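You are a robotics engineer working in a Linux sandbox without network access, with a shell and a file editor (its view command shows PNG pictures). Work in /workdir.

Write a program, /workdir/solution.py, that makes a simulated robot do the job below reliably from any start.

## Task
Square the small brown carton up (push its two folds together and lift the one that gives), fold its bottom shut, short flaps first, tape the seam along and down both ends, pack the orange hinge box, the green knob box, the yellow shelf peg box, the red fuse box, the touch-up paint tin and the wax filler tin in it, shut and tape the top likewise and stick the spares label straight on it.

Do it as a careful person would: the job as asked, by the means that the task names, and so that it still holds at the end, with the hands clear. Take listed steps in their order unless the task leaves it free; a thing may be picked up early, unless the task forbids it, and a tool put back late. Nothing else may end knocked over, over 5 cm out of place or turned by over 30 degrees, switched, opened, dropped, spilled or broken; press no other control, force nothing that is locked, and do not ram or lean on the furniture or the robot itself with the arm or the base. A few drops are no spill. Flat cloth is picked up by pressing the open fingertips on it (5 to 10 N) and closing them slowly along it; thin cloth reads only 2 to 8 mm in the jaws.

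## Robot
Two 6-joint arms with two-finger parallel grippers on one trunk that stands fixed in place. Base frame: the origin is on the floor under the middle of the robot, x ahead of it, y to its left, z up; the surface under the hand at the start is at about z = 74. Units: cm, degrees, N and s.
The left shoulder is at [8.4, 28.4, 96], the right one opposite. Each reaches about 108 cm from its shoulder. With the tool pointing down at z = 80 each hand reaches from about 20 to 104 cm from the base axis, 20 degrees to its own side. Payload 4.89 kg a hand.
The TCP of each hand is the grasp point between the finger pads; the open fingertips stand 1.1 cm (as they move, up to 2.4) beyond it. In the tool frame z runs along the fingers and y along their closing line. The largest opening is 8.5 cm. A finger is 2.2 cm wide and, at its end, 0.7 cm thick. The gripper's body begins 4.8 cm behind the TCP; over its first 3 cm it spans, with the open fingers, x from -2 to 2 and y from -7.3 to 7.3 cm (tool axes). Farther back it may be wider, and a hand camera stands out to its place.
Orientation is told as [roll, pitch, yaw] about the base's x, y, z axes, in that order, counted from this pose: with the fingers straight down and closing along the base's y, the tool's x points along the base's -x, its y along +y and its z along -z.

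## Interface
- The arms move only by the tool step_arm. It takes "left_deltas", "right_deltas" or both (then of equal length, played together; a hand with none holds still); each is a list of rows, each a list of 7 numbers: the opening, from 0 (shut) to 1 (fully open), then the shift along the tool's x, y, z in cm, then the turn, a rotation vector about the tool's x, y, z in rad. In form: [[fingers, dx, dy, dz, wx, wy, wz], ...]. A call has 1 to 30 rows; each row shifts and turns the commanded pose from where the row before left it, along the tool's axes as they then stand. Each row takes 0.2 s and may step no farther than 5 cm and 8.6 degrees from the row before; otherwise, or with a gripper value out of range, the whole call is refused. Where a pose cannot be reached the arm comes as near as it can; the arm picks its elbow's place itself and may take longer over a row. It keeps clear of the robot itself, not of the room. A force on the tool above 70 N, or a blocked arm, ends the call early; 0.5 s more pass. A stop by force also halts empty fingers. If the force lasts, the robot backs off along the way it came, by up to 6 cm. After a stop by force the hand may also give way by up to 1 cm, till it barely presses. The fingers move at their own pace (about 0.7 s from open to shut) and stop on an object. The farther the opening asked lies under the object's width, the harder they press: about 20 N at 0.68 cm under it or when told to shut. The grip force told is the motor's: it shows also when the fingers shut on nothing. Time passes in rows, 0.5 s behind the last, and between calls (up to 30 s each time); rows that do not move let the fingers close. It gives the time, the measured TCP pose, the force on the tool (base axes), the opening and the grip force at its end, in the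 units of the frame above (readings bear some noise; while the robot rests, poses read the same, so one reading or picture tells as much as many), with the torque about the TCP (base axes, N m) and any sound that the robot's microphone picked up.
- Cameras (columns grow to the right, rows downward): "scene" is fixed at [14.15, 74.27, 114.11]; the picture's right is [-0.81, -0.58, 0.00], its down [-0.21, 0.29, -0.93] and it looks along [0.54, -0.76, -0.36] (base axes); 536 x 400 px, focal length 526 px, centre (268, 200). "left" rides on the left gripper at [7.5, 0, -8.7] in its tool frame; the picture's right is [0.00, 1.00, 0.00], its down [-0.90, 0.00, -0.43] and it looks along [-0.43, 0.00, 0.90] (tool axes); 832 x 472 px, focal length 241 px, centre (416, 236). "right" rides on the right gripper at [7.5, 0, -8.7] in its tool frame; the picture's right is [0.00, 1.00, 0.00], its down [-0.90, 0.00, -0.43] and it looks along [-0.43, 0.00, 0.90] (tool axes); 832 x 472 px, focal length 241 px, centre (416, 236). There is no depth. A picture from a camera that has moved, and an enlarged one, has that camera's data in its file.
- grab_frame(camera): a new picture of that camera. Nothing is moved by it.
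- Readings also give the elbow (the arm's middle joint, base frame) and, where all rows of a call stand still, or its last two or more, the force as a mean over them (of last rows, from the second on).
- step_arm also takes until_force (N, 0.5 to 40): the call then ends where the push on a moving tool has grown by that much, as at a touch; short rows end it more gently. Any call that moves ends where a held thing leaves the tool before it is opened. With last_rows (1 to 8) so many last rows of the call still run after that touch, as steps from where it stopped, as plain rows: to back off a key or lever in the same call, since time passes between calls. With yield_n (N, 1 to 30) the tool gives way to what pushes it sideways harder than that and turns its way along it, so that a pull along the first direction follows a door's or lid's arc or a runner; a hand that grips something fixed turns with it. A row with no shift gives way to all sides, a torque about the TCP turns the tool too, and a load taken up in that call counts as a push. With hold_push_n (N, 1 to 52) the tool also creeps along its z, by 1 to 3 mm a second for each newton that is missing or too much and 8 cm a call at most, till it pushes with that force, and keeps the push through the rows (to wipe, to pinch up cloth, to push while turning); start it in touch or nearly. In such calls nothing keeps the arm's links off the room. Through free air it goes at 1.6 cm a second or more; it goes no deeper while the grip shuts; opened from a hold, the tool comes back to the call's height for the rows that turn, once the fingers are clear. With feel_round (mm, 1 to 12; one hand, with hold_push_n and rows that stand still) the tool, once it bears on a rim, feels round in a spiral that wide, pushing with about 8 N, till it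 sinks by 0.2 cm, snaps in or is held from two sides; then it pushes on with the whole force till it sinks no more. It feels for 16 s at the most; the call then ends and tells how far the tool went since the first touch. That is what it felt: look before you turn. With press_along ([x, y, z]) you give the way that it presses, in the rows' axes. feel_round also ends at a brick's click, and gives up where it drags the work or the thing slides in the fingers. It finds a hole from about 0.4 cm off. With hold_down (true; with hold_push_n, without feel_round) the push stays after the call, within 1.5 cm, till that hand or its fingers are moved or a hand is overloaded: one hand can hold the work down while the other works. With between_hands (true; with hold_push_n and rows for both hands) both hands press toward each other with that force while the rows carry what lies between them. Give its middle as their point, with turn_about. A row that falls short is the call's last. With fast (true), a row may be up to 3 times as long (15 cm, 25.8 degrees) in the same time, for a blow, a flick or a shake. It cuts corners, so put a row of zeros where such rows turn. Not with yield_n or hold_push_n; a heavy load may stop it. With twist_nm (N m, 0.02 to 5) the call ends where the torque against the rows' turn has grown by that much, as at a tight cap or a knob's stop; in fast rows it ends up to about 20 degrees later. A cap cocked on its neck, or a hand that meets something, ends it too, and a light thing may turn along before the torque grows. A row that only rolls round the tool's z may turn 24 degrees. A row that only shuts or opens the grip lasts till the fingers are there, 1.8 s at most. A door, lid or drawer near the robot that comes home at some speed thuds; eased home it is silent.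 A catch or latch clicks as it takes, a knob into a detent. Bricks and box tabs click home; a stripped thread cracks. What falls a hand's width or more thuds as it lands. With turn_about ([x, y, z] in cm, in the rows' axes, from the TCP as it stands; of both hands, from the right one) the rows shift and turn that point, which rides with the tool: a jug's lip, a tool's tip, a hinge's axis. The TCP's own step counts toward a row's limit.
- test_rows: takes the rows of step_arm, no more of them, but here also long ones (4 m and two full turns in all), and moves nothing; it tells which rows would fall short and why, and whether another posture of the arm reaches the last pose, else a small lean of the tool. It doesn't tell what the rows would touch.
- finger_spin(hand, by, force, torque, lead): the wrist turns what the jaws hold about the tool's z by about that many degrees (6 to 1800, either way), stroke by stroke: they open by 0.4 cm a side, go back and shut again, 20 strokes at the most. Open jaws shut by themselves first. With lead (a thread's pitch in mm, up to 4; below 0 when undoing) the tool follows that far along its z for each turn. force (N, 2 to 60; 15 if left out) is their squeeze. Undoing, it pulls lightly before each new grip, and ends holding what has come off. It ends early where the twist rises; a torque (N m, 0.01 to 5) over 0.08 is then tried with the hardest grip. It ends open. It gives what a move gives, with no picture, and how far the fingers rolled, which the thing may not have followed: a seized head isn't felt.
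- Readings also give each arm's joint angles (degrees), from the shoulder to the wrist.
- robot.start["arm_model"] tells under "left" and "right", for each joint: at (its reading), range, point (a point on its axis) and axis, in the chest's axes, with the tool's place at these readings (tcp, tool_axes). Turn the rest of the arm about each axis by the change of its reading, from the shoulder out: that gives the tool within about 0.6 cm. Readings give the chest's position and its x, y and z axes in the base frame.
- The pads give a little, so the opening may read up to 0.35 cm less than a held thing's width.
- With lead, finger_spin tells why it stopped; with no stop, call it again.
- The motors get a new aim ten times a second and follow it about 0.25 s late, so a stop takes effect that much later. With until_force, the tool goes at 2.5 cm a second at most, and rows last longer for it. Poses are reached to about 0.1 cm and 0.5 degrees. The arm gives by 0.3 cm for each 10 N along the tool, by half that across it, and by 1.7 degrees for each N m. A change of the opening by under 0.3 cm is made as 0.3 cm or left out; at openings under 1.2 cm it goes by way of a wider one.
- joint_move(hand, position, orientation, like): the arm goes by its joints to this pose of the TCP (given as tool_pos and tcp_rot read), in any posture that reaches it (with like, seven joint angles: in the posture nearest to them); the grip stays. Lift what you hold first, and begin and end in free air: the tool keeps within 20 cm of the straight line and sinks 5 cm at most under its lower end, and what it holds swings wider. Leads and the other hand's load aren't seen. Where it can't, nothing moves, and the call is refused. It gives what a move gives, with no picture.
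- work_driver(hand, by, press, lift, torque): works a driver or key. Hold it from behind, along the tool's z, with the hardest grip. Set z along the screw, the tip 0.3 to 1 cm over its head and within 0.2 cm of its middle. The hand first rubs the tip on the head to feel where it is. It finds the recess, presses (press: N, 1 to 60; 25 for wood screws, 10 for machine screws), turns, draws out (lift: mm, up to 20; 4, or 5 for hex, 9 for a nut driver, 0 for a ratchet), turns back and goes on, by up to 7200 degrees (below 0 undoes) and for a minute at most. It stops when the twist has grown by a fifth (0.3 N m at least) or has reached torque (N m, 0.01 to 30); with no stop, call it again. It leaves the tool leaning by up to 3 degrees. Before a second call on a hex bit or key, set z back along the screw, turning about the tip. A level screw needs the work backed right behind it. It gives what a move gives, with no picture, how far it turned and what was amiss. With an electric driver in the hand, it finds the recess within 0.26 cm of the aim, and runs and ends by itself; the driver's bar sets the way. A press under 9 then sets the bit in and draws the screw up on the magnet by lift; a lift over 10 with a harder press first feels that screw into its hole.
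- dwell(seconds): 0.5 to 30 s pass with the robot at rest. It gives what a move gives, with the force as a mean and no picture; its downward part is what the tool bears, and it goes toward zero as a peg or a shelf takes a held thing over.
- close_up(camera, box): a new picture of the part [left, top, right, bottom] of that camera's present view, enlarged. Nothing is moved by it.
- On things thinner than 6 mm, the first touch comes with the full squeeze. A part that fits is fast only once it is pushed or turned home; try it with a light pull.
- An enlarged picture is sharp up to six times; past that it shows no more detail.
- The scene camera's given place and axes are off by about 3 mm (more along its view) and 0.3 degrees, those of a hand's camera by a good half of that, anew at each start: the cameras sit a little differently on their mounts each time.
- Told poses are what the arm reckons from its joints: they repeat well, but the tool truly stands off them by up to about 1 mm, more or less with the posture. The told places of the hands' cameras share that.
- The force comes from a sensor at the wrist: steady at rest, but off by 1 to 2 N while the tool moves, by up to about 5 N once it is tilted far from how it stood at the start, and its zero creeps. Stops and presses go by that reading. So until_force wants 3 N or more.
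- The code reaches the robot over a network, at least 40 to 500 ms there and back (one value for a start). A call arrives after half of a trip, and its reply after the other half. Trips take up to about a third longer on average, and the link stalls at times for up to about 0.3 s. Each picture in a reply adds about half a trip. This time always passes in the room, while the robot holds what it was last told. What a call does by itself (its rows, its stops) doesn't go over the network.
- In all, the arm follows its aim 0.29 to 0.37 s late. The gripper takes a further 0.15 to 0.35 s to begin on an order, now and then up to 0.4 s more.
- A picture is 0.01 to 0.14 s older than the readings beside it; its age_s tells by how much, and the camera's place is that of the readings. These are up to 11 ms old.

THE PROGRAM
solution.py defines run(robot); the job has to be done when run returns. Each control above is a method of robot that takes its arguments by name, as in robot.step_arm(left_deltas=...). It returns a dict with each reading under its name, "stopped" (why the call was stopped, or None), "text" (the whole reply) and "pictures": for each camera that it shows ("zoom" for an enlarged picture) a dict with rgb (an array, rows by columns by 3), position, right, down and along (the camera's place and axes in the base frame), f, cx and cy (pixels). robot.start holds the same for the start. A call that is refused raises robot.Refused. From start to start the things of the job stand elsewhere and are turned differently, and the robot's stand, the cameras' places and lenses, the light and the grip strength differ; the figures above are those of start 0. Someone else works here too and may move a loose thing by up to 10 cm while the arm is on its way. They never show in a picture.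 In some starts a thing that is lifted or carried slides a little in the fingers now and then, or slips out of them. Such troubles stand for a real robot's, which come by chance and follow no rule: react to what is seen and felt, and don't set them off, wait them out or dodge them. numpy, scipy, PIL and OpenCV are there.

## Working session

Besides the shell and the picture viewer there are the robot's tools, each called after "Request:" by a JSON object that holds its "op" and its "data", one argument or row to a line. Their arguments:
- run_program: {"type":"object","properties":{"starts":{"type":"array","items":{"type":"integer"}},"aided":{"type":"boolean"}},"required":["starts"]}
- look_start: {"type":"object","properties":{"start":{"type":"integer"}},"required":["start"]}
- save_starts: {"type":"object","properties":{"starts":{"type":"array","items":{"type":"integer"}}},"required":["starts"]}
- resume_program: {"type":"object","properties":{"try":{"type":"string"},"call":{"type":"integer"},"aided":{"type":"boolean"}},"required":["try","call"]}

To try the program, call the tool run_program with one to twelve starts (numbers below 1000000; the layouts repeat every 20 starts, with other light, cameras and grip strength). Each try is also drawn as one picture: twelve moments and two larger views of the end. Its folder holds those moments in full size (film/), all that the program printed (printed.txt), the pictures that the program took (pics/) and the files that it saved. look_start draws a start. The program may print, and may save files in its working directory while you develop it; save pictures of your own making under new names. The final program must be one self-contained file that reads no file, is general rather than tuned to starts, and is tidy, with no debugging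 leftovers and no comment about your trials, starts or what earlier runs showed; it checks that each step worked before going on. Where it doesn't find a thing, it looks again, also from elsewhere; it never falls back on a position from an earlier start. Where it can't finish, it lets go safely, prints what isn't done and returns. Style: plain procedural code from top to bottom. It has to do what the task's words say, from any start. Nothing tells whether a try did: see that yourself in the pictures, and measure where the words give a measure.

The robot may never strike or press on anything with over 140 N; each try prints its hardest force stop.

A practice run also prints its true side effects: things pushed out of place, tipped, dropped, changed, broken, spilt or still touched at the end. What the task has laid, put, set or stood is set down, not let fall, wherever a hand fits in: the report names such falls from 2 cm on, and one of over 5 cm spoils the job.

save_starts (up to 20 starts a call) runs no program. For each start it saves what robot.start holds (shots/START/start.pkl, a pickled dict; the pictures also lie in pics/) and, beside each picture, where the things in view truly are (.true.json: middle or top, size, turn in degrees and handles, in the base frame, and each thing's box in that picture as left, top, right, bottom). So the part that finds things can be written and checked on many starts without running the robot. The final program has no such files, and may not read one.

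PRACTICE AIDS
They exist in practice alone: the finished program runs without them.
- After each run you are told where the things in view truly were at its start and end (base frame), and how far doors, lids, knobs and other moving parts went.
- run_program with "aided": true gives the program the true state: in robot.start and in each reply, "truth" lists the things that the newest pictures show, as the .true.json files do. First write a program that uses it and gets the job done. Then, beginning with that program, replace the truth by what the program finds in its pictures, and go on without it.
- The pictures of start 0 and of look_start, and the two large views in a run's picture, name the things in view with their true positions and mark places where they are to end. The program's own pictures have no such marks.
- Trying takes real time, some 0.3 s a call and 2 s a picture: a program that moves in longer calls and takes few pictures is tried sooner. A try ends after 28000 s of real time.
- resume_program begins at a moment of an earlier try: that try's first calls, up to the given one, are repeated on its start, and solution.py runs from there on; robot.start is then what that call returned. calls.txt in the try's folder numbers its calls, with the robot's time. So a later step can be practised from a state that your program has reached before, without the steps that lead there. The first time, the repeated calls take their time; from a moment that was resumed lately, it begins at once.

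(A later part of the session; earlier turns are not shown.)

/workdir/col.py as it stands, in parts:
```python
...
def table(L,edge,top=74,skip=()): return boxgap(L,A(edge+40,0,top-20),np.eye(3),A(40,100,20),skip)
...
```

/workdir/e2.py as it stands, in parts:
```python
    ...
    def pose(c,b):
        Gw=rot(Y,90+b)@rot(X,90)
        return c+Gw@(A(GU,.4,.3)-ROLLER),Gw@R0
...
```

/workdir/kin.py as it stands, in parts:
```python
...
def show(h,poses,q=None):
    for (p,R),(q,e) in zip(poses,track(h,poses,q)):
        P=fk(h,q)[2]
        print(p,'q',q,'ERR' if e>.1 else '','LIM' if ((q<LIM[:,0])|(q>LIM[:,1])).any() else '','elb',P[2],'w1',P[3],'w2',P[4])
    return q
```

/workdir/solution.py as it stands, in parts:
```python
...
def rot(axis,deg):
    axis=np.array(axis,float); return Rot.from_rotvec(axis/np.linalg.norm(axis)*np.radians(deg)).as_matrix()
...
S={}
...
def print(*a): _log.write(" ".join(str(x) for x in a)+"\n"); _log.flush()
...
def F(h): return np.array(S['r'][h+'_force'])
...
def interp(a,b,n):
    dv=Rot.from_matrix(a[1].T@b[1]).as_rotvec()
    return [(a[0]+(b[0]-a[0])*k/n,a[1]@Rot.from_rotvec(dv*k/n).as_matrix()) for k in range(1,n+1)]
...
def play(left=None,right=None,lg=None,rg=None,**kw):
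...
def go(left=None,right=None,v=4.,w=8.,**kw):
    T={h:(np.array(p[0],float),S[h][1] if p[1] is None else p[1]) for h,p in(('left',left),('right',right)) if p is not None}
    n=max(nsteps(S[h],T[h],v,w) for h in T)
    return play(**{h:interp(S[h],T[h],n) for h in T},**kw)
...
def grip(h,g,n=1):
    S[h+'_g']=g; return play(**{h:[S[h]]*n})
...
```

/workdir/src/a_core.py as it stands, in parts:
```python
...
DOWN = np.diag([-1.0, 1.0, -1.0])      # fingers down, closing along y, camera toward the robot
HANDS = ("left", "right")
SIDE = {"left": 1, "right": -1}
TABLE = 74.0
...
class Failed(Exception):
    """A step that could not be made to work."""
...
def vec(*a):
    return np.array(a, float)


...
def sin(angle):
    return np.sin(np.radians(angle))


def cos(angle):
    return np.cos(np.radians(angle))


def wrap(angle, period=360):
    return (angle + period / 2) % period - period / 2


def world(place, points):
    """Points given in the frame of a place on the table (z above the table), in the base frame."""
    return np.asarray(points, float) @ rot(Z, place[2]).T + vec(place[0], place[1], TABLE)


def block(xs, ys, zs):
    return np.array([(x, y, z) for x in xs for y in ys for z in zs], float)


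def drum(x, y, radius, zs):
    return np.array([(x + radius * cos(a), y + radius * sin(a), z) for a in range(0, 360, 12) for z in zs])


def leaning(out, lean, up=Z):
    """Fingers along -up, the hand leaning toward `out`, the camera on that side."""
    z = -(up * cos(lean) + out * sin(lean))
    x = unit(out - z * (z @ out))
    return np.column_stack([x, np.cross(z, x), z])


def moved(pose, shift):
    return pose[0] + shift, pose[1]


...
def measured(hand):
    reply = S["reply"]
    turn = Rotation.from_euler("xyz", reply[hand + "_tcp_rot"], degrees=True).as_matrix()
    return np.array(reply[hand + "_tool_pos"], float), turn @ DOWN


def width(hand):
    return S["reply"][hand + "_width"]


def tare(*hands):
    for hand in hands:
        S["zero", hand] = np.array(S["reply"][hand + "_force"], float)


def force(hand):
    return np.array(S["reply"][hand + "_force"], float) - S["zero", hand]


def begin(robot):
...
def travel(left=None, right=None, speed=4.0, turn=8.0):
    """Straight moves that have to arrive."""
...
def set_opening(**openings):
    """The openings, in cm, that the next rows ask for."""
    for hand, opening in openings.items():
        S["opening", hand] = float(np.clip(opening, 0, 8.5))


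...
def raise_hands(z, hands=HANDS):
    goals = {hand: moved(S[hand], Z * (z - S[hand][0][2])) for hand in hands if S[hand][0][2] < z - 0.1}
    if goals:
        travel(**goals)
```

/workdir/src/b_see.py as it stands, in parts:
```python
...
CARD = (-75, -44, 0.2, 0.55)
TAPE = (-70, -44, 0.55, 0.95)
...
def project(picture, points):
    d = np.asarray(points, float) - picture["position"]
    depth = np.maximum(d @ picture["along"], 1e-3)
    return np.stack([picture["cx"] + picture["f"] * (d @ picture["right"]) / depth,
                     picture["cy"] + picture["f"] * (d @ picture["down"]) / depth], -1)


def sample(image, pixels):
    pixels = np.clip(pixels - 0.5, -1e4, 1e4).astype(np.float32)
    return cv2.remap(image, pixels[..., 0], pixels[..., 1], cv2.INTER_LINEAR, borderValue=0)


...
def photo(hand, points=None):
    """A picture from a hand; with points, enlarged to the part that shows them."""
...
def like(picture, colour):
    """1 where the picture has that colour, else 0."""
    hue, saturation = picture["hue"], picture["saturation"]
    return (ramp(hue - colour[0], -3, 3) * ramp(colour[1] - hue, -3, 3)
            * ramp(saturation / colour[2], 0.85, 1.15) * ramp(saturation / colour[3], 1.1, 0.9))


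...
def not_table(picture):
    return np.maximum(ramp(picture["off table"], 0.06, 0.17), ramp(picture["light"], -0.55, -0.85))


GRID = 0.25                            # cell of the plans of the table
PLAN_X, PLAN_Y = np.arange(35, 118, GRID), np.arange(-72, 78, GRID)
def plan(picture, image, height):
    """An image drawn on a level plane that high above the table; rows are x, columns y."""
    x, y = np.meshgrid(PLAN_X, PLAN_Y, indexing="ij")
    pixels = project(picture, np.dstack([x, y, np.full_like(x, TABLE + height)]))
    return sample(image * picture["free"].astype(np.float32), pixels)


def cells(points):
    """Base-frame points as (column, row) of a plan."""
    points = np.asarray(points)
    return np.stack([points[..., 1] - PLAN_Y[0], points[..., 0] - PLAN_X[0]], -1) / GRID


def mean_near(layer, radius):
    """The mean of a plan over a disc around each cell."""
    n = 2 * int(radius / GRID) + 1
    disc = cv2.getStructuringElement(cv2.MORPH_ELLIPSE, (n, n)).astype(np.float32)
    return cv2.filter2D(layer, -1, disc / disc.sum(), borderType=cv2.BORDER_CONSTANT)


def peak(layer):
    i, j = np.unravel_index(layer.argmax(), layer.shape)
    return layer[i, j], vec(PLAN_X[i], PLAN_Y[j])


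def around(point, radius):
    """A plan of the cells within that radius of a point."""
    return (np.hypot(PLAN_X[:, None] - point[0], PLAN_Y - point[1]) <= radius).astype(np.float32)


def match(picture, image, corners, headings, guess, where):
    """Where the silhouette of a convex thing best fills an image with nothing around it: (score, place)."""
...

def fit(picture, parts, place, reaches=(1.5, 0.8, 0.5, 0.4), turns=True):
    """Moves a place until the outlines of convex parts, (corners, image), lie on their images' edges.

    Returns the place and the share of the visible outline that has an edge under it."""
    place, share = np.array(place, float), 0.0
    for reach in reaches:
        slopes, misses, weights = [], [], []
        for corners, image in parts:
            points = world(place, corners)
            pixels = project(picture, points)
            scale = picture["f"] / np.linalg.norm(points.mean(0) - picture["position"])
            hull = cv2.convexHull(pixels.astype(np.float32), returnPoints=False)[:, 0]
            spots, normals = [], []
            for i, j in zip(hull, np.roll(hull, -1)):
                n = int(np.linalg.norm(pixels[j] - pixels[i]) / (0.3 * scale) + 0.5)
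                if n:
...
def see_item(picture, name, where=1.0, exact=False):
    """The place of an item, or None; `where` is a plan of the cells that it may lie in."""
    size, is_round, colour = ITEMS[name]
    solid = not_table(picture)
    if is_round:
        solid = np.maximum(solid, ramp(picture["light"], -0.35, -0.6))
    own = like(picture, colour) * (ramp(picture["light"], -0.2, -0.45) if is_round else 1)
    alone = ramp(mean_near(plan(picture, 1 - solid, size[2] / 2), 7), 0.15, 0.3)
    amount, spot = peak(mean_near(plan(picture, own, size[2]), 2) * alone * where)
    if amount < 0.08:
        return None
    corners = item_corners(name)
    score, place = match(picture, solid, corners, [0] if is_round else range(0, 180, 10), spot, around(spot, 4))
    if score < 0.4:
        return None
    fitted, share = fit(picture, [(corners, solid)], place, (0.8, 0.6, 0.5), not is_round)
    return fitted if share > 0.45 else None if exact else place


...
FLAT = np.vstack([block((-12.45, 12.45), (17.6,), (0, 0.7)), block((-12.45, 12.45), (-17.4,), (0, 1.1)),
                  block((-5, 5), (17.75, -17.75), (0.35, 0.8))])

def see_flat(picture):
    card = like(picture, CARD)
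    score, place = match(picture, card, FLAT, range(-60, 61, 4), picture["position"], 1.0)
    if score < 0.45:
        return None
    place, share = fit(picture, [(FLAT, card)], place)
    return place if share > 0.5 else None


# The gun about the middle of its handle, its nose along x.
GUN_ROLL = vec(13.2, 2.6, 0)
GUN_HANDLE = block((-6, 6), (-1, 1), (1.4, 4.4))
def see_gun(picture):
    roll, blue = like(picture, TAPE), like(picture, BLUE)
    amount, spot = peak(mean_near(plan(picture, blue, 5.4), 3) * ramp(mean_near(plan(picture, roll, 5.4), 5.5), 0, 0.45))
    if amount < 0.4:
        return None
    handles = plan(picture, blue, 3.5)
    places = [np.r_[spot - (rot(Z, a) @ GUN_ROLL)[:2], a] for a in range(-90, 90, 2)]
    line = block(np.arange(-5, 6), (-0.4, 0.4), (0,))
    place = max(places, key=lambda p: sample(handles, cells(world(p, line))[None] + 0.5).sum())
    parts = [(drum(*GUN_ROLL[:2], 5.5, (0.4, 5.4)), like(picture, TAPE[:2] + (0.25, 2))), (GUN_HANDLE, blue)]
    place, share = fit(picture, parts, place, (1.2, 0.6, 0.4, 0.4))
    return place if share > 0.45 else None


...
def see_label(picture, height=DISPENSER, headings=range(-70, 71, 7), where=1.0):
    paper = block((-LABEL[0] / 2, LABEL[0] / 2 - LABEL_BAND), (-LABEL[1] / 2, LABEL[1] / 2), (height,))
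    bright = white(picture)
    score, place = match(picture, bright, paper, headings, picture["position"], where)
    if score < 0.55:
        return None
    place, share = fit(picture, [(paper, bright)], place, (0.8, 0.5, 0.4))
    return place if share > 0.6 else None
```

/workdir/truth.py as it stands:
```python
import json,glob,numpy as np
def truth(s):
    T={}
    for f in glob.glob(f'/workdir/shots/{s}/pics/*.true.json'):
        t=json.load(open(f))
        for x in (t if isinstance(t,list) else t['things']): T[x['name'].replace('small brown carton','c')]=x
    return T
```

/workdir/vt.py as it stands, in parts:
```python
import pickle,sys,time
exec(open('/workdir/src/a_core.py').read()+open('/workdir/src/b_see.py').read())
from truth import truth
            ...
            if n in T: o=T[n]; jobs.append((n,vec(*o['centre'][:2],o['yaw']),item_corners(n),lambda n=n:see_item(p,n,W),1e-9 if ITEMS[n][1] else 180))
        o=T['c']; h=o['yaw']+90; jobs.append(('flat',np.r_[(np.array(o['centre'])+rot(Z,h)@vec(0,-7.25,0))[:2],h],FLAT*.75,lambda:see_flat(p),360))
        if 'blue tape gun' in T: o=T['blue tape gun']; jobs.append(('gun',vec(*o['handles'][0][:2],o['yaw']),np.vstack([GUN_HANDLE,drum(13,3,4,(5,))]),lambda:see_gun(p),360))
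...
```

```bash
cd /workdir && python3 - <<'E'
s=open('src/b_see.py').read()
s=s.replace('''def fit(picture, parts, place, reaches=(1.5, 0.8, 0.5, 0.4), turns=True):
    """Moves a place until the outlines of convex parts, (corners, image), lie on their images' edges.''','''def fit(parts, place, reaches=(1.5, 0.8, 0.5, 0.4), turns=True):
    """Moves a place until the outlines of convex parts, (picture, image, corners), lie on the images' edges.''')
s=s.replace("for corners, image in parts:","for picture, image, corners in parts:")
s=s.replace("fit(picture, [(corners, solid)], place,","fit([(picture, solid, corners)], place,")
s=s.replace("fit(picture, [(paper, bright)], place,","fit([(picture, bright, paper)], place,")
s=s.replace('''    parts = [(drum(*GUN_ROLL[:2], 5.5, (0.4, 5.4)), like(picture, TAPE[:2] + (0.25, 2))), (GUN_HANDLE, blue)]
    place, share = fit(picture, parts, place,''','''    parts = [(picture, like(picture, TAPE[:2] + (0.25, 2)), drum(*GUN_ROLL[:2], 5.5, (0.4, 5.4))), (picture, blue, GUN_HANDLE)]
    place, share = fit(parts, place,''')
a=s.index('def see_flat'); b=s.index('# The gun about')
s=s[:a]+'''def see_flat(pictures):
    cards = [like(picture, CARD) for picture in pictures]
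    score, place = max((match(picture, card, FLAT, range(-60, 61, 4), picture["position"], 1.0)
                        for picture, card in zip(pictures, cards)), key=lambda found: found[0])
    if score < 0.45:
        return None
    place, share = fit([(picture, card, FLAT) for picture, card in zip(pictures, cards)], place)
    return place if share > 0.5 else None


# The squared carton: half its outer width and length, and the length of a flap.
WIDE, LONG, FLAP = 7.6, 10.85, 7.4
WALL = 10.1
CARDBOARD = 0.35


def standing(height, ajar=False):
    """The carton on its end, with the long flaps half shut above that height if ajar."""
    corners = block((-WIDE, WIDE), (-LONG, LONG), (0, height))
    return np.vstack([corners, block((-2.2, 2.2), (-10.4, 10.4), (height + 5.1,))]) if ajar else corners


def lying(far, skew=0.0):
    """The carton on its side, open flaps toward the robot, its top that far to the right of its foot."""
    corners = block((-WALL / 2 - FLAP, far), (-LONG, LONG), (-WIDE, WIDE))
    return corners + np.outer(corners[:, 2], vec(0, -skew / 2 / WIDE, 0)) + Z * WIDE


def see_carton(pictures, shapes, guess):
    """The place of the carton, in one of these shapes, or None."""
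    cards = [like(picture, CARD[:3] + TAPE[3:]) for picture in pictures]

    def fits(place):
        return [fit([(p, card, shape) for p, card in zip(pictures, cards)], place, (2.0, 1.0, 0.5, 0.4)) for shape in shapes]

    place, share = max(fits(guess), key=lambda found: found[1])
    if share < 0.65:
        seeds = [match(p, card, shapes[0], guess[2] + np.arange(-45, 46, 9), guess, around(guess, 16))[1]
                 for p, card in zip(pictures, cards)]
        place, share = max([(place, share)] + [found for seed in seeds for found in fits(seed)], key=lambda found: found[1])
    S["share"] = share
    return place if share > 0.45 else None


'''+s[b:]
open('src/b_see.py','w').write(s)
E
sed -i 's/see_flat(p)/see_flat([p])/' vt.py
cat > src/c_square.py <<'E'

# ---------------------------------------------------------------- the table

def paint(corners, place, margin=0.0):
    """A plan of the footprint of a convex thing."""
    layer = np.zeros((len(PLAN_X), len(PLAN_Y)), np.uint8)
    cv2.fillConvexPoly(layer, cv2.convexHull(np.int32(np.round(cells(world(place, corners))))), 1)
    return (cv2.distanceTransform(1 - layer, cv2.DIST_L2, 5) * GRID <= margin).astype(np.float32)


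def room_at(points):
    """How far these points are from anything on the table but the carton."""
    return sample(S["room"], cells(points)[None] + 0.5)[0]


def overview(shift=(0, 0, 0)):
    """A picture of the table from high above with each hand."""
    raise_hands(112)
    set_opening(left=8.5, right=8.5)
    R = rot(Y, -8) @ DOWN
    travel(left=(vec(62, 30, 124) + shift, R), right=(vec(62, -18, 124) + shift, R))
    return [photo(hand) for hand in HANDS]


def survey():
    """Finds the flat carton, the gun, the label, the table's edge and the free room."""
    for shift in ((0, 0, 0), (4, -8, -6), (-4, 8, 0)):
        left, right = overview(shift)
        S["flat"], S["gun"] = see_flat([left, right]), see_gun(right)
        if S["flat"] is not None and S["gun"] is not None:
            S["label"] = see_label(right, where=(PLAN_Y < S["gun"][1] + 4) * around(S["gun"], 45))
            if S["label"] is not None:
                break
    else:
        raise Failed("the carton, the tape gun or the label was not found")
    bare = np.maximum(*(plan(picture, 1 - not_table(picture), 0) for picture in (left, right)))
    S["edge"] = PLAN_X[np.argmax(bare[:, (PLAN_Y > -40) & (PLAN_Y < 50)].mean(1) > 0.3)]
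    free = (mean_near(bare, 0.5) > 0.45) | (paint(FLAT, S["flat"], 0.9) > 0) | (PLAN_X < S["edge"] + 1)[:, None]
    free = cv2.morphologyEx(np.uint8(free), cv2.MORPH_CLOSE, np.ones((5, 5), np.uint8))
    S["room"] = cv2.distanceTransform(free, cv2.DIST_L2, 5) * GRID


def work_place():
    """Where the standing carton can be turned round freely and is within easy reach of both hands."""
    x, y = np.meshgrid(PLAN_X, PLAN_Y, indexing="ij")
    cost = (np.hypot(x - max(S["edge"] + 12, 63), 0.7 * (y - max(S["label"][1] + 43, 3)))
            + 6 * np.maximum(15 - S["room"], 0) + 6 * np.maximum(S["edge"] + 10 - x, 0))
    return np.r_[peak(-cost)[1], 0]


# ---------------------------------------------------------------- squaring up

TIP_EDGE = vec(-1.1, 0, 2.2)           # the inner edge of the half-open fingertips, in the tool frame
FOLD = 17.75
FINGER_ROOM = np.vstack([block(np.arange(-3.5, 3.6), (FOLD + 1.5, FOLD + 3, FOLD + 4.3), (0,)),
                         block(np.arange(-5, 5.1), (-FOLD - 1.5, -FOLD - 3.6), (0,))])
FLAT_RIM = np.vstack([block((-12.45, 12.45), np.linspace(-FOLD, FOLD, 19), (0,)),
                      block(np.linspace(-12.45, 12.45, 13), (-FOLD, FOLD), (0,))])


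def look_at_flat():
    """Measures the flat carton afresh from just above its folds."""
    raise_hands(100)
    set_opening(left=4.25, right=4.25)
    poses = {hand: (world(S["flat"], (0, 13 * side, 27)), leaning(rot(Z, S["flat"][2]) @ Y * side, 8))
             for hand, side in SIDE.items()}
    travel(**poses)
    place = see_flat([photo(hand) for hand in HANDS])
    if place is None or np.linalg.norm(place[:2] - S["flat"][:2]) > 2:
        survey()
        return False
    S["flat"] = place
    return True


def roomier_place():
    """The nearest place to which the flat carton can slide so that there is room at both folds."""
    flat = S["flat"]
    start = min(room_at(world(flat, FLAT_RIM)).min(), 0.8)

    def cost(change):
        way = min(room_at(world(flat + change * k, FLAT_RIM)).min() for k in (0.5, 1))
        fingers = room_at(world(flat + change, FINGER_ROOM))
        return (np.hypot(*change[:2]) + 0.2 * abs(change[2]) + 0.3 * max(abs(flat[2] + change[2]) - 20, 0)
                + 15 * max(start - way, 0) + 12 * max(0.5 - fingers.min(), 0) + 30 * (fingers < 0.1).mean()
                + 5 * max(S["edge"] + 9 - flat[0] - change[0], 0))

    changes = block(np.arange(-8, 4.1), np.arange(-5, 5.1, 0.5), flat[2] * vec(0, -0.25, -0.5, -1))
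    return flat + min(changes, key=cost)


def slide_flat(goal):
    """Presses on the flat carton with both hands and draws it along."""
    def poses(place, height):
        along = rot(Z, place[2]) @ Y
        return {hand: (world(place, (0, 11 * side, height + 2.2)), leaning(along * side, 0)) for hand, side in SIDE.items()}

    flat = S["flat"]
    travel(**poses(flat, 2.5))
    tare(*HANDS)
    go(**poses(flat, 0.45), speed=0.5)
    path = [poses(flat + (goal - flat) * k, 0.45) for k in np.linspace(0, 1, 13)[1:]]
    play_both(path)
    travel(**poses(goal, 4), speed=1)
    S["flat"] = goal


def play_both(path, **options):
    return play(**{hand: [poses[hand] for poses in path] for hand in HANDS}, **options)


def squaring_poses(angle, raised, press, floor):
    """Fingertips on the two folds of the carton, opened by `angle`, its left side raised by `raised`."""
    place = S["flat"]
    along = rot(Z, place[2]) @ Y
    hinge = world(place, (0, -3.25, CARDBOARD + floor))
    lean = np.interp(angle, (20, 90), (5, 25))
    left, right = leaning(along, lean), leaning(-along, 5)
    left_tip = (hinge + 21 * (along * cos(raised) + Z * sin(raised)) + left[:, 2] * 1.2
                + along * (CARDBOARD * sin(min(angle, 90)) - press))
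    left_tip -= left[:, 2] * min(left_tip[2] - TABLE - floor - 0.1, 0) / left[2, 2]
    left_tip[2] = max(left_tip[2], TABLE + floor + 0.1 + 2.2 * sin(lean))
    right_tip = (hinge + 14.5 * (Z * sin(angle - raised) - along * cos(angle - raised)) + along * press
                 + right[:, 2] * np.interp(angle, (2, 8, 40, 90), (0, 0.2, 0.4, 0.5)))
    return dict(left=(left_tip - left @ TIP_EDGE, left), right=(right_tip - right @ TIP_EDGE, right))


def push_folds():
    """Pushes the folds together, lifts the right one and bends the creases well past square, so that they stay."""
    beside = squaring_poses(2, 0, -0.9, 0)
    travel(**{hand: moved(pose, Z * 7) for hand, pose in beside.items()})
    if go(**{hand: moved(pose, Z * 0.6) for hand, pose in beside.items()}, until_force=6):
        return
    go(left=moved(beside["left"], -Z * 0.8), speed=0.15, until_force=4)
    floor = float(np.clip(measured("left")[0][2] - beside["left"][0][2] + 0.1, -0.3, 0.3))
    travel(**squaring_poses(2, 0, -0.9, floor))
    tare(*HANDS)
    go(**squaring_poses(2, 0, 0.9, floor), speed=0.3)
    if squeeze(rot(Z, S["flat"][2]) @ Y) < 8:
        return
    opening = np.r_[np.arange(2.5, 8, 0.5), np.arange(8, 20, 1.5), np.arange(20, 135.1, 2.5)]
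    play_both([squaring_poses(a, np.interp(a, (45, 90, 120, 150), (0, 20, 40, 62)),
                              np.interp(a, (6, 20, 50), (0.9, 0.15, 0)), floor) for a in opening])
    back = [squaring_poses(a, np.interp(a, (95, 135), (0, 51)), 0, floor) for a in np.linspace(135, 92, 18)[1:]]
    if play_both(back):
        travel(**back[-1], speed=1.5)


def squeeze(axis):
    """How hard the hands press toward each other; the axis points to the left hand."""
    return (force("left") - force("right")) @ axis / 2


def square_up():
    for attempt in range(7):
        if not look_at_flat():
            continue
        goal = roomier_place()
        if np.abs(goal - S["flat"]).max() > 0.7 and attempt < 3:
            slide_flat(goal)
            continue
        push_folds()
        along = rot(Z, S["flat"][2]) @ Y
        travel(left=moved(S["left"], along + Z * 3), right=moved(S["right"], Z * 3 - along * 2), speed=0.6)
        S["carton"] = np.r_[world(S["flat"], (0, 6.5, 0))[:2], S["flat"][2]]
        if look_at_carton([lying(WALL / 2 + FLAP, skew) for skew in (0, 1.5, 3, 5)], needed=False):
            S["work"] = work_place()
            return
    raise Failed("the carton would not square up")


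# ---------------------------------------------------------------- handling the squared carton

def watch_pose(hand, top, shift=0.0):
    out = Y * SIDE[hand]
    return vec(*S["carton"][:2], TABLE + top + 19 + shift) + out * (14 + shift), leaning(out, 18)


def look_at_carton(shapes, hands=HANDS, needed=True):
    """Measures the carton's place afresh. Returns the pictures that showed it."""
    top = max(shape[:, 2].max() for shape in shapes)
    raise_hands(TABLE + top + 6, hands)
    for shift in (0, 5):
        travel(**{hand: watch_pose(hand, min(top, 21), shift) for hand in hands})
        pictures = [photo(hand) for hand in hands]
        place = see_carton(pictures, shapes, S["carton"])
        if place is not None:
            S["carton"] = place
            return pictures
    if needed:
        raise Failed("the carton does not stand as it should")
    return None


def carry(goal, heights, grab, roll=0, across=False):
    """Holds the carton between both hands and sets it down at another place.

    `heights` are those of its middle before and after, `grab` is where the fingertips press, from its middle.
    With roll=1 it turns a quarter round its long axis, its near side up. `across` takes it by its long walls."""
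    start = S["carton"]
    heading = wrap(start[2] + 90 * across, 180)
    axis, half = rot(Z, heading) @ Y, WIDE if across else LONG
    change = goal - start

    def poses(k, lift, gap):
        turn = rot(Z, change[2] * k) @ rot(axis, 90 * roll * k)
        middle = world(start + change * k, (0, 0, lift))
        up, result = turn @ rot(axis, -60 * roll) @ Z, {}
        for hand, side in SIDE.items():
            out = turn @ axis * side
            R = leaning(out, 30 if roll else 22, up)
            result[hand] = middle + turn @ rot(Z, heading) @ grab + out * (half + gap) - R @ TIP_EDGE, R
        return result

    set_opening(left=4.6, right=4.6)
    travel(**poses(0, heights[0] + 17, 4))
    if go(**poses(0, heights[0], 3), until_force=6):
        return False
    tare(*HANDS)
    gap = -0.35
    go(**poses(0, heights[0], gap), speed=0.5)
    if squeeze(axis) < 3:
        travel(**poses(0, heights[0], 3))
        return False
    gap -= np.clip((11 - squeeze(axis)) / 30, -0.2, 0.2)
    path = [poses(0, heights[0] + lift, gap) for lift in (0, 0.4, 0.8)]
    for k in np.linspace(0, 1, 19)[1:]:
        lift = (heights[0] * cos(90 * k) + heights[1] * sin(90 * k) + 1.5) if roll else heights[0] + 0.8
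        path.append(poses(k, lift, gap))
    play_both(path)
    go(**poses(1, heights[1] - 0.1, gap), speed=0.4)
    travel(**poses(1, heights[1], 2), speed=0.6)
    travel(**poses(1, heights[1] + 14, 5))
    S["carton"] = np.r_[goal[:2], wrap(goal[2], 180)]
    return True


def quarter_turn(shapes, heights, grab):
    """Rolls the carton onto its next side, at the work place."""
    for attempt in range(3):
        if carry(S["work"], heights, grab, roll=1):
            return
        look_at_carton(shapes)
    raise Failed("the carton could not be turned")


OPEN_MIDDLE = WALL / 2 + FLAP          # height of the middle when the carton stands on its open flaps
SHUT_MIDDLE = WALL / 2 + CARDBOARD


def stand_bottom_up():
    quarter_turn([lying(OPEN_MIDDLE, skew) for skew in (0, 1.5, 3, 5)], (WIDE, OPEN_MIDDLE), vec(0, 0, 2))
    S["middle"] = OPEN_MIDDLE


def turn_upright():
    shapes = [standing(OPEN_MIDDLE + SHUT_MIDDLE)]
    look_at_carton(shapes)
    quarter_turn(shapes, (OPEN_MIDDLE, WIDE), vec(-1, 0, 1))
    shapes = [lying(SHUT_MIDDLE)]
    look_at_carton(shapes)
    quarter_turn(shapes, (WIDE, SHUT_MIDDLE), vec(-2, 0, 1))
    S["middle"] = SHUT_MIDDLE


def swing(angle, across=False, ajar=False):
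    """Turns the standing carton about the vertical and brings it back to the work place."""
    shapes = [standing(S["middle"] + (OPEN_MIDDLE if ajar else SHUT_MIDDLE))]
    for attempt in range(3):
        goal = np.r_[S["work"][:2], S["carton"][2] + wrap(angle - S["carton"][2], 180)]
        if carry(goal, (S["middle"],) * 2, vec(0, 0, 2.2), across=across):
            return
        look_at_carton(shapes)
    raise Failed("the carton could not be turned round")

E
cat > src/z_run.py <<'E'

# ---------------------------------------------------------------- the job

STEPS = [
    ("find the things", survey),
    ("square the carton up", square_up),
    ("stand it bottom up", stand_bottom_up),
]


def run(robot):
    begin(robot)
    for number, (name, step) in enumerate(STEPS):
        try:
            step()
        except (Failed, robot.Refused) as trouble:
            print(f"Stopped: {trouble}. Not done: " + "; ".join(name for name, _ in STEPS[number:]))
            break
E
cat > dev.py <<'E'

# ======== DEV ========
import pickle,base64,time,traceback,zlib
from PIL import Image
np.set_printoptions(precision=2,suppress=True,linewidth=200)
_log=open('log.txt','w'); D={'n':0,'truth':{},'t0':time.time(),'q':{}}
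def L(*a): _log.write(' '.join(str(x) for x in a)+'\n'); _log.flush()
def fm(v,n=1): return 'None' if v is None else ','.join(f'{x:.{n}f}' for x in v)
LIMS=np.array([[-170,170],[-95,112],[-999,999],[2,164],[-66,273],[-170,170],[-175,175]])
class Spy:
    def __init__(s,r): s.r=r; s.start=r.start; s.Refused=r.Refused; s.note(r.start)
    def note(s,r):
        for t in r.get('truth') or []: D['truth'][t['name'].replace('small brown carton','c')]=t
        D['fresh']=[t['name'].replace('small brown carton','c') for t in r.get('truth') or []] or D.get('fresh',[])
        for h in HANDS:
            q=r.get(h+'_joint angles')
            if q:
                m=np.minimum(q-LIMS[:,0],LIMS[:,1]-q); m[5]=min(m[5],abs(q[5])); j=m.argmin()
                if m[j]<D['q'].get(h,(99,))[0]: D['q'][h]=(round(float(m[j])),f'j{j}',D['n'])
    def __getattr__(s,k):
        def f(**kw):
            r=getattr(s.r,k)(**kw); D['n']+=1; s.note(r)
            if r.get('stopped') and not('until_force' in kw and 'push' in r['stopped'].lower() and not VERB): L('   #%d stop:'%D['n'],r['stopped'][:60])
            t=r.get('text','')
            for line in t.split('\n'):
                if line.lower().startswith('sound') or 'thud' in line: L('   #%d'%D['n'],line[:90])
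            if k=='step_arm' and not r.get('stopped'):
                for h in HANDS:
                    if h+'_deltas' in kw:
                        e=np.linalg.norm(np.array(r[h+'_tool_pos'])-S[h][0]); F=np.linalg.norm(r[h+'_force'])
                        if e>.3+F*.035 or F>30: L('   #%d %s off %.2f F %s'%(D['n'],h,e,fm(r[h+'_force'])))
            return r
        return f
def flaps(): return ' '.join(f"{''.join(w[0] for w in n.split()[1:])}={t['now']:.0f}" for n,t in D['truth'].items() if 'now' in t and n in D['fresh'])
def true_carton():
    t=D['truth'].get('c')
    return '' if t is None else f"true c {fm(t['centre'])} y{t['yaw']} t{t['tilt']} "+flaps()
def trace(name,show):
    f=globals()[name]
    def g(*a,**k):
        r=f(*a,**k)
        try: L('  #%d'%D['n'],name,show(r,*a,**k))
        except Exception as e: L('trace',name,repr(e))
        return r
    globals()[name]=g
def snap(n,at=None,half=16):
    rb=S['robot']; p=D.get('scene') or rb.grab_frame(camera='scene')['pictures']['scene']; D['scene']=p
    if at is None: at=world(S['carton'],(0,0,10))
    u=project(p,at); w=half*p['f']/np.linalg.norm(at-p['position'])
    r=rb.close_up(camera='scene',box=[int(x) for x in(max(0,u[0]-w*1.34),max(0,u[1]-w),min(536,u[0]+w*1.34),min(400,u[1]+w))])
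    if n: Image.fromarray(r['pictures']['zoom']['rgb']).save(f"s{D['n']:04d}{n}.png")
def run(robot):
    robot=Spy(robot); begin(robot)
    if STATE: 
        st=pickle.loads(zlib.decompress(base64.b64decode(STATE))); D['n']=st.pop('n'); S.update(st)
    hooks()
    for i,(name,step) in enumerate(STEPS):
        if i<FIRST: continue
        if i>LAST: break
        pickle.dump({**{k:v for k,v in S.items() if k not in('robot','reply')},'n':D['n']},open(f'state{i}.pkl','wb'))
        L(f"== {i} {name} (call {D['n']}, clock {S['reply']['clock']:.0f}, real {time.time()-D['t0']:.0f})",D['q'] if any(v[0]<15 for v in D['q'].values()) else ''); D['q']={}
        try: step()
        except Exception as e:
            L('FAILED #%d'%D['n'],repr(e) if isinstance(e,Failed) else traceback.format_exc()[-900:]); break
    else: i+=1
    pickle.dump({**{k:v for k,v in S.items() if k not in('robot','reply')},'n':D['n']},open(f'state{i}.pkl' if i>LAST or i==len(STEPS) else 'stateF.pkl','wb'))
    L(f"== end (call {D['n']}, clock {S['reply']['clock']:.0f}, real {time.time()-D['t0']:.0f})",D['q'])
E
cat > hooks.py <<'E'
def hooks():
    trace('see_flat',lambda r,*a:fm(r,2))
    trace('see_gun',lambda r,*a:fm(r,2)+' true '+str({k:D['truth'].get('blue tape gun',{}).get(k) for k in('handles','yaw')}))
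    trace('see_label',lambda r,*a,**k:fm(r,2)+' true '+str({k:D['truth'].get('spares label',{}).get(k) for k in('centre','yaw')}))
    trace('see_carton',lambda r,*a:fm(r,2)+' share %.2f '%S['share']+true_carton())
    trace('roomier_place',lambda r:fm(r-S['flat'])+' edge %.1f'%S['edge'])
    trace('work_place',lambda r:fm(r)+' room %.1f'%room_at(r[None])[0])
    if VERB: trace('squeeze',lambda r,a:'%.1f'%r)
    trace('carry',lambda r,*a,**k:str(r))
E
cat > mk.py <<'E'
"""mk.py final | mk.py LAST [FIRST RUNDIR] [v] -> solution.py"""
import sys,glob,pickle,base64,zlib
src=''.join(open(f).read() for f in sorted(glob.glob('/workdir/src/*.py')))
a=[x for x in sys.argv[1:] if x!='v']
if a[0]!='final':
    st=''; first=0
    if len(a)>1:
        first=int(a[1]); d=glob.glob(f'/workdir/runs/{int(a[2]):03d}_*')[0]; b=open(f'{d}/state{first}.pkl','rb').read(); st=base64.b64encode(zlib.compress(b)).decode()
        print('resume',d[9:],'call',pickle.loads(b)['n'])
    src+=open('/workdir/dev.py').read()+open('/workdir/hooks.py').read()+f"\nFIRST={first}; LAST={a[0]}; VERB={'v' in sys.argv}; STATE='{st}'\n"
open('/workdir/solution.py','w').write(src); compile(src,'s','exec')
E
cat > logs.sh <<'E'
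#!/bin/bash
for d in $(ls -d /workdir/runs/* | tail -${1:-1}); do echo "## $(basename $d)"; cat $d/log.txt; done
E
chmod +x logs.sh; python3 mk.py 9 v
```

```text
(no output)
```

Request:
{"op": "run_program", "data": {
  "starts": [17],
  "aided": true
}}

```text
start 17: the program ran to its end; ended at 108 s after 46 calls; force stops 0; side effects: none; picture: runs/041_start17/film.png
truly, at the start (base frame, cm): small brown carton middle [74.6, 11.3, 74.2], turned -93.0 degrees; orange hinge box middle [59.4, 34.6, 75.8], turned -135.0 degrees; small brown carton inside top [70.2, 11.5, 81.6], turned -93.0 degrees; green knob box middle [56.2, 51.4, 75.8], turned -60.0 degrees; yellow shelf peg box middle [80.4, 45.7, 75.3], turned -167.0 degrees; red fuse box middle [72.5, 28.2, 75.4], turned -29.0 degrees; touch-up paint tin middle [80.1, 58.2, 76.0], turned 41.0 degrees; wax filler tin middle [84.5, 36.1, 75.2], turned -127.0 degrees; spares label middle [74.6, -36.1, 81.5], turned -83.0 degrees; small brown carton back bottom flap middle [65.2, -2.8, 75.1], turned to 0.0 degrees (shut 90.0, open 0.0); small brown carton right bottom flap middle [65.4, -6.0, 74.4], turned to -0.0 degrees (shut 90.0, open 0.0); small brown carton back wall middle [73.9, -3.2, 75.1], turned to 178.0 degrees (shut 90.0, open 0.0); blue tape gun middle [71.4, -19.8, 76.9], turned -14.0 degrees; small brown carton front bottom flap middle [65.9, 11.7, 74.2], turned to 0.0 degrees (shut 90.0, open 0.0); small brown carton left bottom flap middle [66.5, 14.9, 74.8], turned to 0.0 degrees (shut 90.0, open 0.0); small brown carton back top flap middle [82.7, -3.6, 75.1], turned to 0.0 degrees (shut 90.0, open 0.0)
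truly, at the end (base frame, cm): small brown carton middle [55.5, 7.0, 86.4], turned -90.0 degrees; orange hinge box middle [59.4, 34.6, 75.8], turned -135.0 degrees; small brown carton inside top [62.9, 6.9, 90.9], turned -90.0 degrees; green knob box middle [56.2, 51.4, 75.8], turned -60.0 degrees; yellow shelf peg box middle [80.4, 45.7, 75.3], turned -167.0 degrees; red fuse box middle [72.5, 28.2, 75.4], turned -29.0 degrees; touch-up paint tin middle [80.1, 58.2, 76.0], turned 41.0 degrees; wax filler tin middle [84.5, 36.1, 75.2], turned -127.0 degrees; spares label middle [74.6, -36.1, 81.5], turned -83.0 degrees; small brown carton left bottom flap middle [63.0, 17.7, 94.8], turned to 0.0 degrees (shut 90.0, open 0.0); small brown carton right bottom flap middle [62.9, -3.7, 94.8], turned to -0.0 degrees (shut 90.0, open 0.0); small brown carton left wall middle [63.0, 17.7, 86.4], turned to 90.3 degrees (shut 90.0, open 0.0); small brown carton right wall middle [62.9, -3.7, 86.4], turned to 90.3 degrees (shut 90.0, open 0.0); small brown carton back bottom flap middle [70.4, 7.0, 95.2], turned to 0.0 degrees (shut 90.0, open 0.0); small brown carton front bottom flap middle [55.5, 7.0, 95.2], turned to 0.1 degrees (shut 90.0, open 0.0); small brown carton back wall middle [70.4, 7.0, 86.4], turned to 89.7 degrees (shut 90.0, open 0.0)
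truly, parts that move: small brown carton back bottom flap turns from 90 (shut) to 0 (open) degrees: 0 at the start, 0 to 0 on the way, 0 at the end; small brown carton right bottom flap turns from 90 (shut) to 0 (open) degrees: -0 at the start, -0 to -0 on the way, -0 at the end; small brown carton back wall turns from 90 (shut) to 0 (open) degrees: 178 at the start, 45 to 178 on the way, 89.7 at the end; small brown carton front bottom flap turns from 90 (shut) to 0 (open) degrees: 0 at the start, 0 to 0.1 on the way, 0.1 at the end; small brown carton left bottom flap turns from 90 (shut) to 0 (open) degrees: 0 at the start, 0 to 0 on the way, 0 at the end; small brown carton back top flap turns from 90 (shut) to 0 (open) degrees: 0 at the start, 0 to 0 on the way, 0 at the end; small brown carton left wall turns from 90 (shut) to 0 (open) degrees: 2 at the start, 2 to 135 on the way, 90.3 at the end; small brown carton left top flap turns from 90 (shut) to 0 (open) degrees: 0 at the start, 0 to 0 on the way, 0 at the end
```

```bash
cd /workdir && ./logs.sh
```

```text
## 041_start17
== 0 find the things (call 0, clock 0, real 0) 
  #4 see_flat 74.34,3.77,-3.04
  #4 see_gun 62.15,-19.21,-13.54 true {'handles': [[61.9, -19.3, 76.9]], 'yaw': -14.0}
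  #4 see_label 74.61,-35.95,6.50 true {'centre': [74.6, -36.1, 81.5], 'yaw': -83.0}
== 1 square the carton up (call 4, clock 4, real 4) 
  #7 see_flat 74.22,4.13,-2.28
  #7 roomier_place -8.0,1.0,0.0 edge 50.0
   #11 stop: stopped in row 4 (right hand): the held thing left the tool;
  #16 see_flat 66.78,5.13,-2.29
  #16 roomier_place -1.0,0.0,0.0 edge 50.0
   #19 right off 0.83 F 6.0,-0.8,12.0
   #20 stop: stopped in row 4 (right hand): the held thing left the tool;
  #25 see_flat 66.11,5.18,-2.47
  #25 roomier_place 0.0,0.0,0.0 edge 50.0
   #28 stop: stopped in row 8 (left hand): the force on the tool changed 
  #30 squeeze 24.0
  #39 see_carton 66.25,10.47,-2.86 share 0.64 true c 66.5,12.1,74.2 y-93.0 t0 bbf=0 bw=100 lbf=0 btf=0 lw=80 rw=80 rtf=-0
  #39 work_place 63.0,7.0,0.0 room 21.4
== 2 stand it bottom up (call 39, clock 81, real 86) 
  #42 squeeze 9.3
  #42 squeeze 9.3
  #46 carry True
== end (call 46, clock 108, real 107) {'left': (34, 'j3', 40), 'right': (42, 'j4', 41)}
```

```bash
cd /workdir
cat > src/d_close.py <<'E'

# ---------------------------------------------------------------- folding the flaps

def shut_top():
    """The height of the shut flaps' outer face above the table."""
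    return S["middle"] + SHUT_MIDDLE


def flap_pose(hinge, out, angle, radius, R, tip):
    """Fingertips on the outer face of a flap that is folded in by `angle`, that far from its hinge."""
    along, face = Z * cos(angle) - out * sin(angle), out * cos(angle) + Z * sin(angle)
    stand_off = CARDBOARD + 1.1 * abs(R[:, 0] @ face) + 0.7 * abs(R[:, 1] @ face)
    return hinge + along * radius + face * stand_off - R[:, 2] * tip, R


def fold_short_flaps():
    """Bends both short flaps far down into the carton, so that they spring back only to level."""
    def poses(angle, away=0.0, up=0.0):
        result = {}
        for hand, side in SIDE.items():
            out = rot(Z, S["carton"][2]) @ Y * side
            hinge = world(S["carton"], (0, 10.5 * side, shut_top() - 2 * CARDBOARD))
            R = leaning(out, np.interp(angle, (90, 160), (28, 12)))
            result[hand] = moved(flap_pose(hinge, out, angle, 4.2, R, 2.2), out * away + Z * up)
        return result

    for attempt in range(3):
        look_at_carton([standing(S["middle"] + OPEN_MIDDLE)])
        set_opening(left=3.0, right=3.0)
        travel(**poses(0, 3, 7))
        if not go(**poses(0, 1.2), until_force=5):
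            break
    tare(*HANDS)
    play_both([poses(angle) for angle in np.linspace(0, 130, 21)])
    for angle in (140, 148, 155, 162):
        go(**poses(angle), speed=0.4)
        if max(np.linalg.norm(force(hand)) for hand in HANDS) > 14:
            break
    if angle < 148:
        raise Failed("something is in the way of the short flaps")
    play_both([poses(a) for a in np.linspace(angle, 80, 12)])
    travel(**poses(80, 3, 10))


def fold_long_flaps():
    """Folds both long flaps down onto the short ones; they spring back half way."""
    def poses(angle, away=0.0, up=0.0):
        result, turn = {}, rot(Z, S["carton"][2])
        for hand, side in SIDE.items():
            out = turn @ X * -side
            hinge = world(S["carton"], (-7.25 * side, 0.8 * side, shut_top() - CARDBOARD))
            radius = np.interp(angle, (10, 70), (6.0, 4.2))
            result[hand] = moved(flap_pose(hinge, out, angle, radius, leaning(turn @ Y * side, 42), 2.35), out * away + Z * up)
        return result

    for attempt in range(3):
        look_at_carton([standing(S["middle"] + OPEN_MIDDLE)])
        set_opening(left=0, right=0)
        travel(**poses(0, 1.5, 6))
        if not go(**poses(0, 1.2), until_force=5):
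            break
    tare(*HANDS)
    reached = 0
    for angle in (15, 30, 50, 70, 84, 91):
        play_both([poses(a) for a in np.linspace(reached, angle, 5)])
        reached = angle
        if max(np.linalg.norm(force(hand)) for hand in HANDS) > 20:
            break
    play_both([poses(a) for a in np.linspace(reached, max(reached - 60, 0), 9)])
    travel(**poses(max(reached - 60, 0), 1, 9))
    return reached > 80


def fold_flaps():
    for attempt in range(3):
        fold_short_flaps()
        if fold_long_flaps():
            return
    raise Failed("the long flaps would not fold down")


# ---------------------------------------------------------------- the tape gun

GUN_GRIP = vec(3.5, 0, 3.2)            # where the TCP takes the handle, in the gun's frame
GUN_ROLLER = vec(23.7, -3.1, 2.9)
GUN_LEAN = 34                          # so far back that the handle's end bears on the hand
ROLLER_RADIUS = 1.2
TAPE_FORCE = 6.5


def gun_grip_pose(place, up=0.0):
    turn = rot(Z, place[2])
    return world(place, GUN_GRIP + Z * up), turn @ rot(Y, -GUN_LEAN) @ DOWN


def take_gun():
    raise_hands(TABLE + 32, ["right"])
    for attempt in range(5):
        set_opening(right=5.5)
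        travel(right=gun_grip_pose(S["gun"], 28))
        travel(right=moved(gun_grip_pose(S["gun"], 15), rot(Z, S["gun"][2]) @ X * -4))
        place = see_gun(photo("right"))
        if place is None:
            place = see_gun(overview()[1])
            S["gun"] = S["gun"] if place is None else place
            continue
        moved_by = np.linalg.norm(place[:2] - S["gun"][:2])
        S["gun"] = place
        if moved_by > 3:
            continue
        travel(right=gun_grip_pose(place, 5.5))
        if go(right=gun_grip_pose(place), speed=1, until_force=8) and S["right"][0][2] > TABLE + GUN_GRIP[2] + 0.5:
            continue
        grip("right", 0)
        if 1.4 < width("right") < 2.6:
            travel(right=gun_grip_pose(place, 4), speed=0.8)
            travel(right=gun_grip_pose(place, 32), speed=3)
            S["roller"] = GUN_ROLLER - GUN_GRIP
            return
        grip("right", 5.5)
    raise Failed("the tape gun could not be picked up")


def put_gun_back():
    travel(right=gun_grip_pose(S["gun"], 32), speed=3, turn=6)
    travel(right=gun_grip_pose(S["gun"], 3), speed=3)
    go(right=gun_grip_pose(S["gun"], -0.6), speed=0.3, until_force=5)
    grip("right", 5.5)
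    travel(right=gun_grip_pose(S["gun"], 28))


def gun_axes(slant):
    """The gun upright over the seam, its nose down and, by `slant`, toward the left."""
    along = rot(Z, S["carton"][2]) @ Y
    nose = along * sin(slant) - Z * cos(slant)
    roll_side = -Z * sin(slant) - along * cos(slant)
    return np.column_stack([nose, roll_side, np.cross(nose, roll_side)])


def gun_pose(along, up, slant):
    """The hand's pose with the middle of the roller that far along the seam and above the shut flaps."""
    axes = gun_axes(slant)
    return world(S["carton"], (0, along, shut_top() + up)) - axes @ S["roller"], axes @ rot(Y, -GUN_LEAN - 1) @ DOWN


def hold_pose(up):
    R = leaning(rot(Z, S["carton"][2]) @ Y, 30)
    return world(S["carton"], (0, 6, shut_top() + up + 0.55)) - R[:, 2] * 1.9, R


def hold_shut():
    """The left hand presses both long flaps down and keeps the carton from sliding."""
    set_opening(left=6.0)
    travel(left=hold_pose(7))
    tare("left")
    up = -0.5
    go(left=hold_pose(up), speed=0.6)
    for attempt in range(4):
        if abs(force("left")[2] - 16) < 2.5:
            return abs(up + 0.9) < 0.7
        up -= np.clip((16 - force("left")[2]) / 25, -0.4, 0.4)
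        go(left=hold_pose(up), speed=0.3)
    return False


def tape_stroke():
    """Rolls tape up the right end wall and along the seam to beyond its middle."""
    along = rot(Z, S["carton"][2]) @ Y
    on_wall, on_top, wall = 57, 15, -LONG - ROLLER_RADIUS

    def touch(pose, way):
        """How much sooner than at that pose the roller touches."""
        travel(right=moved(pose, -way * 2))
        tare("right")
        if not go(right=moved(pose, way * 1.5), speed=0.15, until_force=3):
            raise Failed("the roller did not meet the carton")
        sooner = (pose[0] - measured("right")[0]) @ way
        travel(right=moved(pose, -way * 2.5))
        return sooner

    def press(pose_at, depth, way):
        """Goes to a pose and finds the depth at which the roller presses as it should."""
        go(right=pose_at(depth), speed=0.4, turn=4)
        for attempt in range(3):
            missing = TAPE_FORCE + force("right") @ way
            if abs(missing) < 1.0:
                break
            depth += np.clip(missing / 12, -0.3, 0.3)
            go(right=pose_at(depth), speed=0.3)
        return depth

    travel(right=gun_pose(-10, 7, on_top), speed=3, turn=6)
    sooner = [touch(gun_pose(-7, ROLLER_RADIUS, on_top), -Z)]
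    top_zero = S["zero", "right"]
    travel(right=gun_pose(wall - 3, 3.5, on_wall), speed=3, turn=6)
    sooner.append(touch(gun_pose(wall, -2.5, on_wall), along))
    S["roller"][:2] += np.linalg.solve([(-Z @ gun_axes(on_top))[:2], (along @ gun_axes(on_wall))[:2]], sooner)

    travel(right=gun_pose(wall - 1, -4.9, on_wall))
    tare("right")
    wall_zero, depth = S["zero", "right"], 0.45
    for up in (-4.9, -3.5, -2.1, -0.7):
        depth = press(lambda d: gun_pose(wall + d, up, on_wall), depth, along)
    corner = []
    for angle in range(10, 91, 10):
        radius = ROLLER_RADIUS + 0.65 - np.interp(angle, (0, 45, 90), (depth, 0.3, 0.35))
        corner.append(gun_pose(-LONG + 0.65 - radius * cos(angle), radius * sin(angle) - 0.65,
                               np.interp(angle, (0, 90), (on_wall, on_top))))
    play(right=corner)
    S["zero", "right"], depth = top_zero, 0.35
    for spot in (-10, -8.5, -6.5, -4.5, -2.5, -0.5, 1.5):
        depth = press(lambda d: gun_pose(spot, ROLLER_RADIUS - d, on_top), depth, -Z)
    travel(right=gun_pose(0, 4, on_top), speed=1)


def tape_half(ajar):
    shapes = [standing(shut_top(), ajar)]
    take_gun()
    look_at_carton(shapes, ["left"])
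    travel(right=gun_pose(-20, 15, 45), speed=3, turn=6)
    if not hold_shut():
        raise Failed("the long flaps would not lie flat")
    tape_stroke()
    travel(right=gun_pose(-20, 15, 45), speed=3, turn=6)
    travel(left=hold_pose(8), speed=1.5)
    put_gun_back()


def tape_first_half():
    tape_half(True)


def turn_round():
    shapes = [standing(shut_top())]
    for angle, across in ((50, False), (130, True), (180, False)):
        look_at_carton(shapes)
        swing(angle, across)


def tape_second_half():
    tape_half(False)

E
python3 - <<'E'
s=open('/workdir/src/z_run.py').read()
s=s.replace('''stand_bottom_up),
''','''stand_bottom_up),
    ("fold the bottom shut", fold_flaps),
    ("tape the bottom's first half", tape_first_half),
    ("turn the carton round", turn_round),
    ("tape the bottom's second half", tape_second_half),
    ("stand it upright", turn_upright),
''')
open('/workdir/src/z_run.py','w').write(s)
E
cat >> hooks.py <<'E'
    if VERB:
        g=globals()['play']
        def play_(left=None,right=None,**k):
            r=g(left,right,**k); F={h:force(h) for h in HANDS}
            if max(np.linalg.norm(f) for f in F.values())>3: L('    #%d'%D['n'],*[f"{h[0]} {fm(measured(h)[0])} F {fm(F[h])}" for h,p in zip(HANDS,(left,right)) if p is not None])
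            return r
        globals()['play']=play_
    trace('tape_stroke',lambda r:'roller '+fm(S['roller']-GUN_ROLLER+GUN_GRIP,2)+str(snap('tape') if VERB else ''))
    trace('fold_long_flaps',lambda r:str(r)+str(snap('long') if VERB else '')+flaps())
    trace('take_gun',lambda r:'w %.2f'%width('right'))
E
python3 mk.py 4 3 41 v
```

```text
resume runs/041_start17 call 46
```

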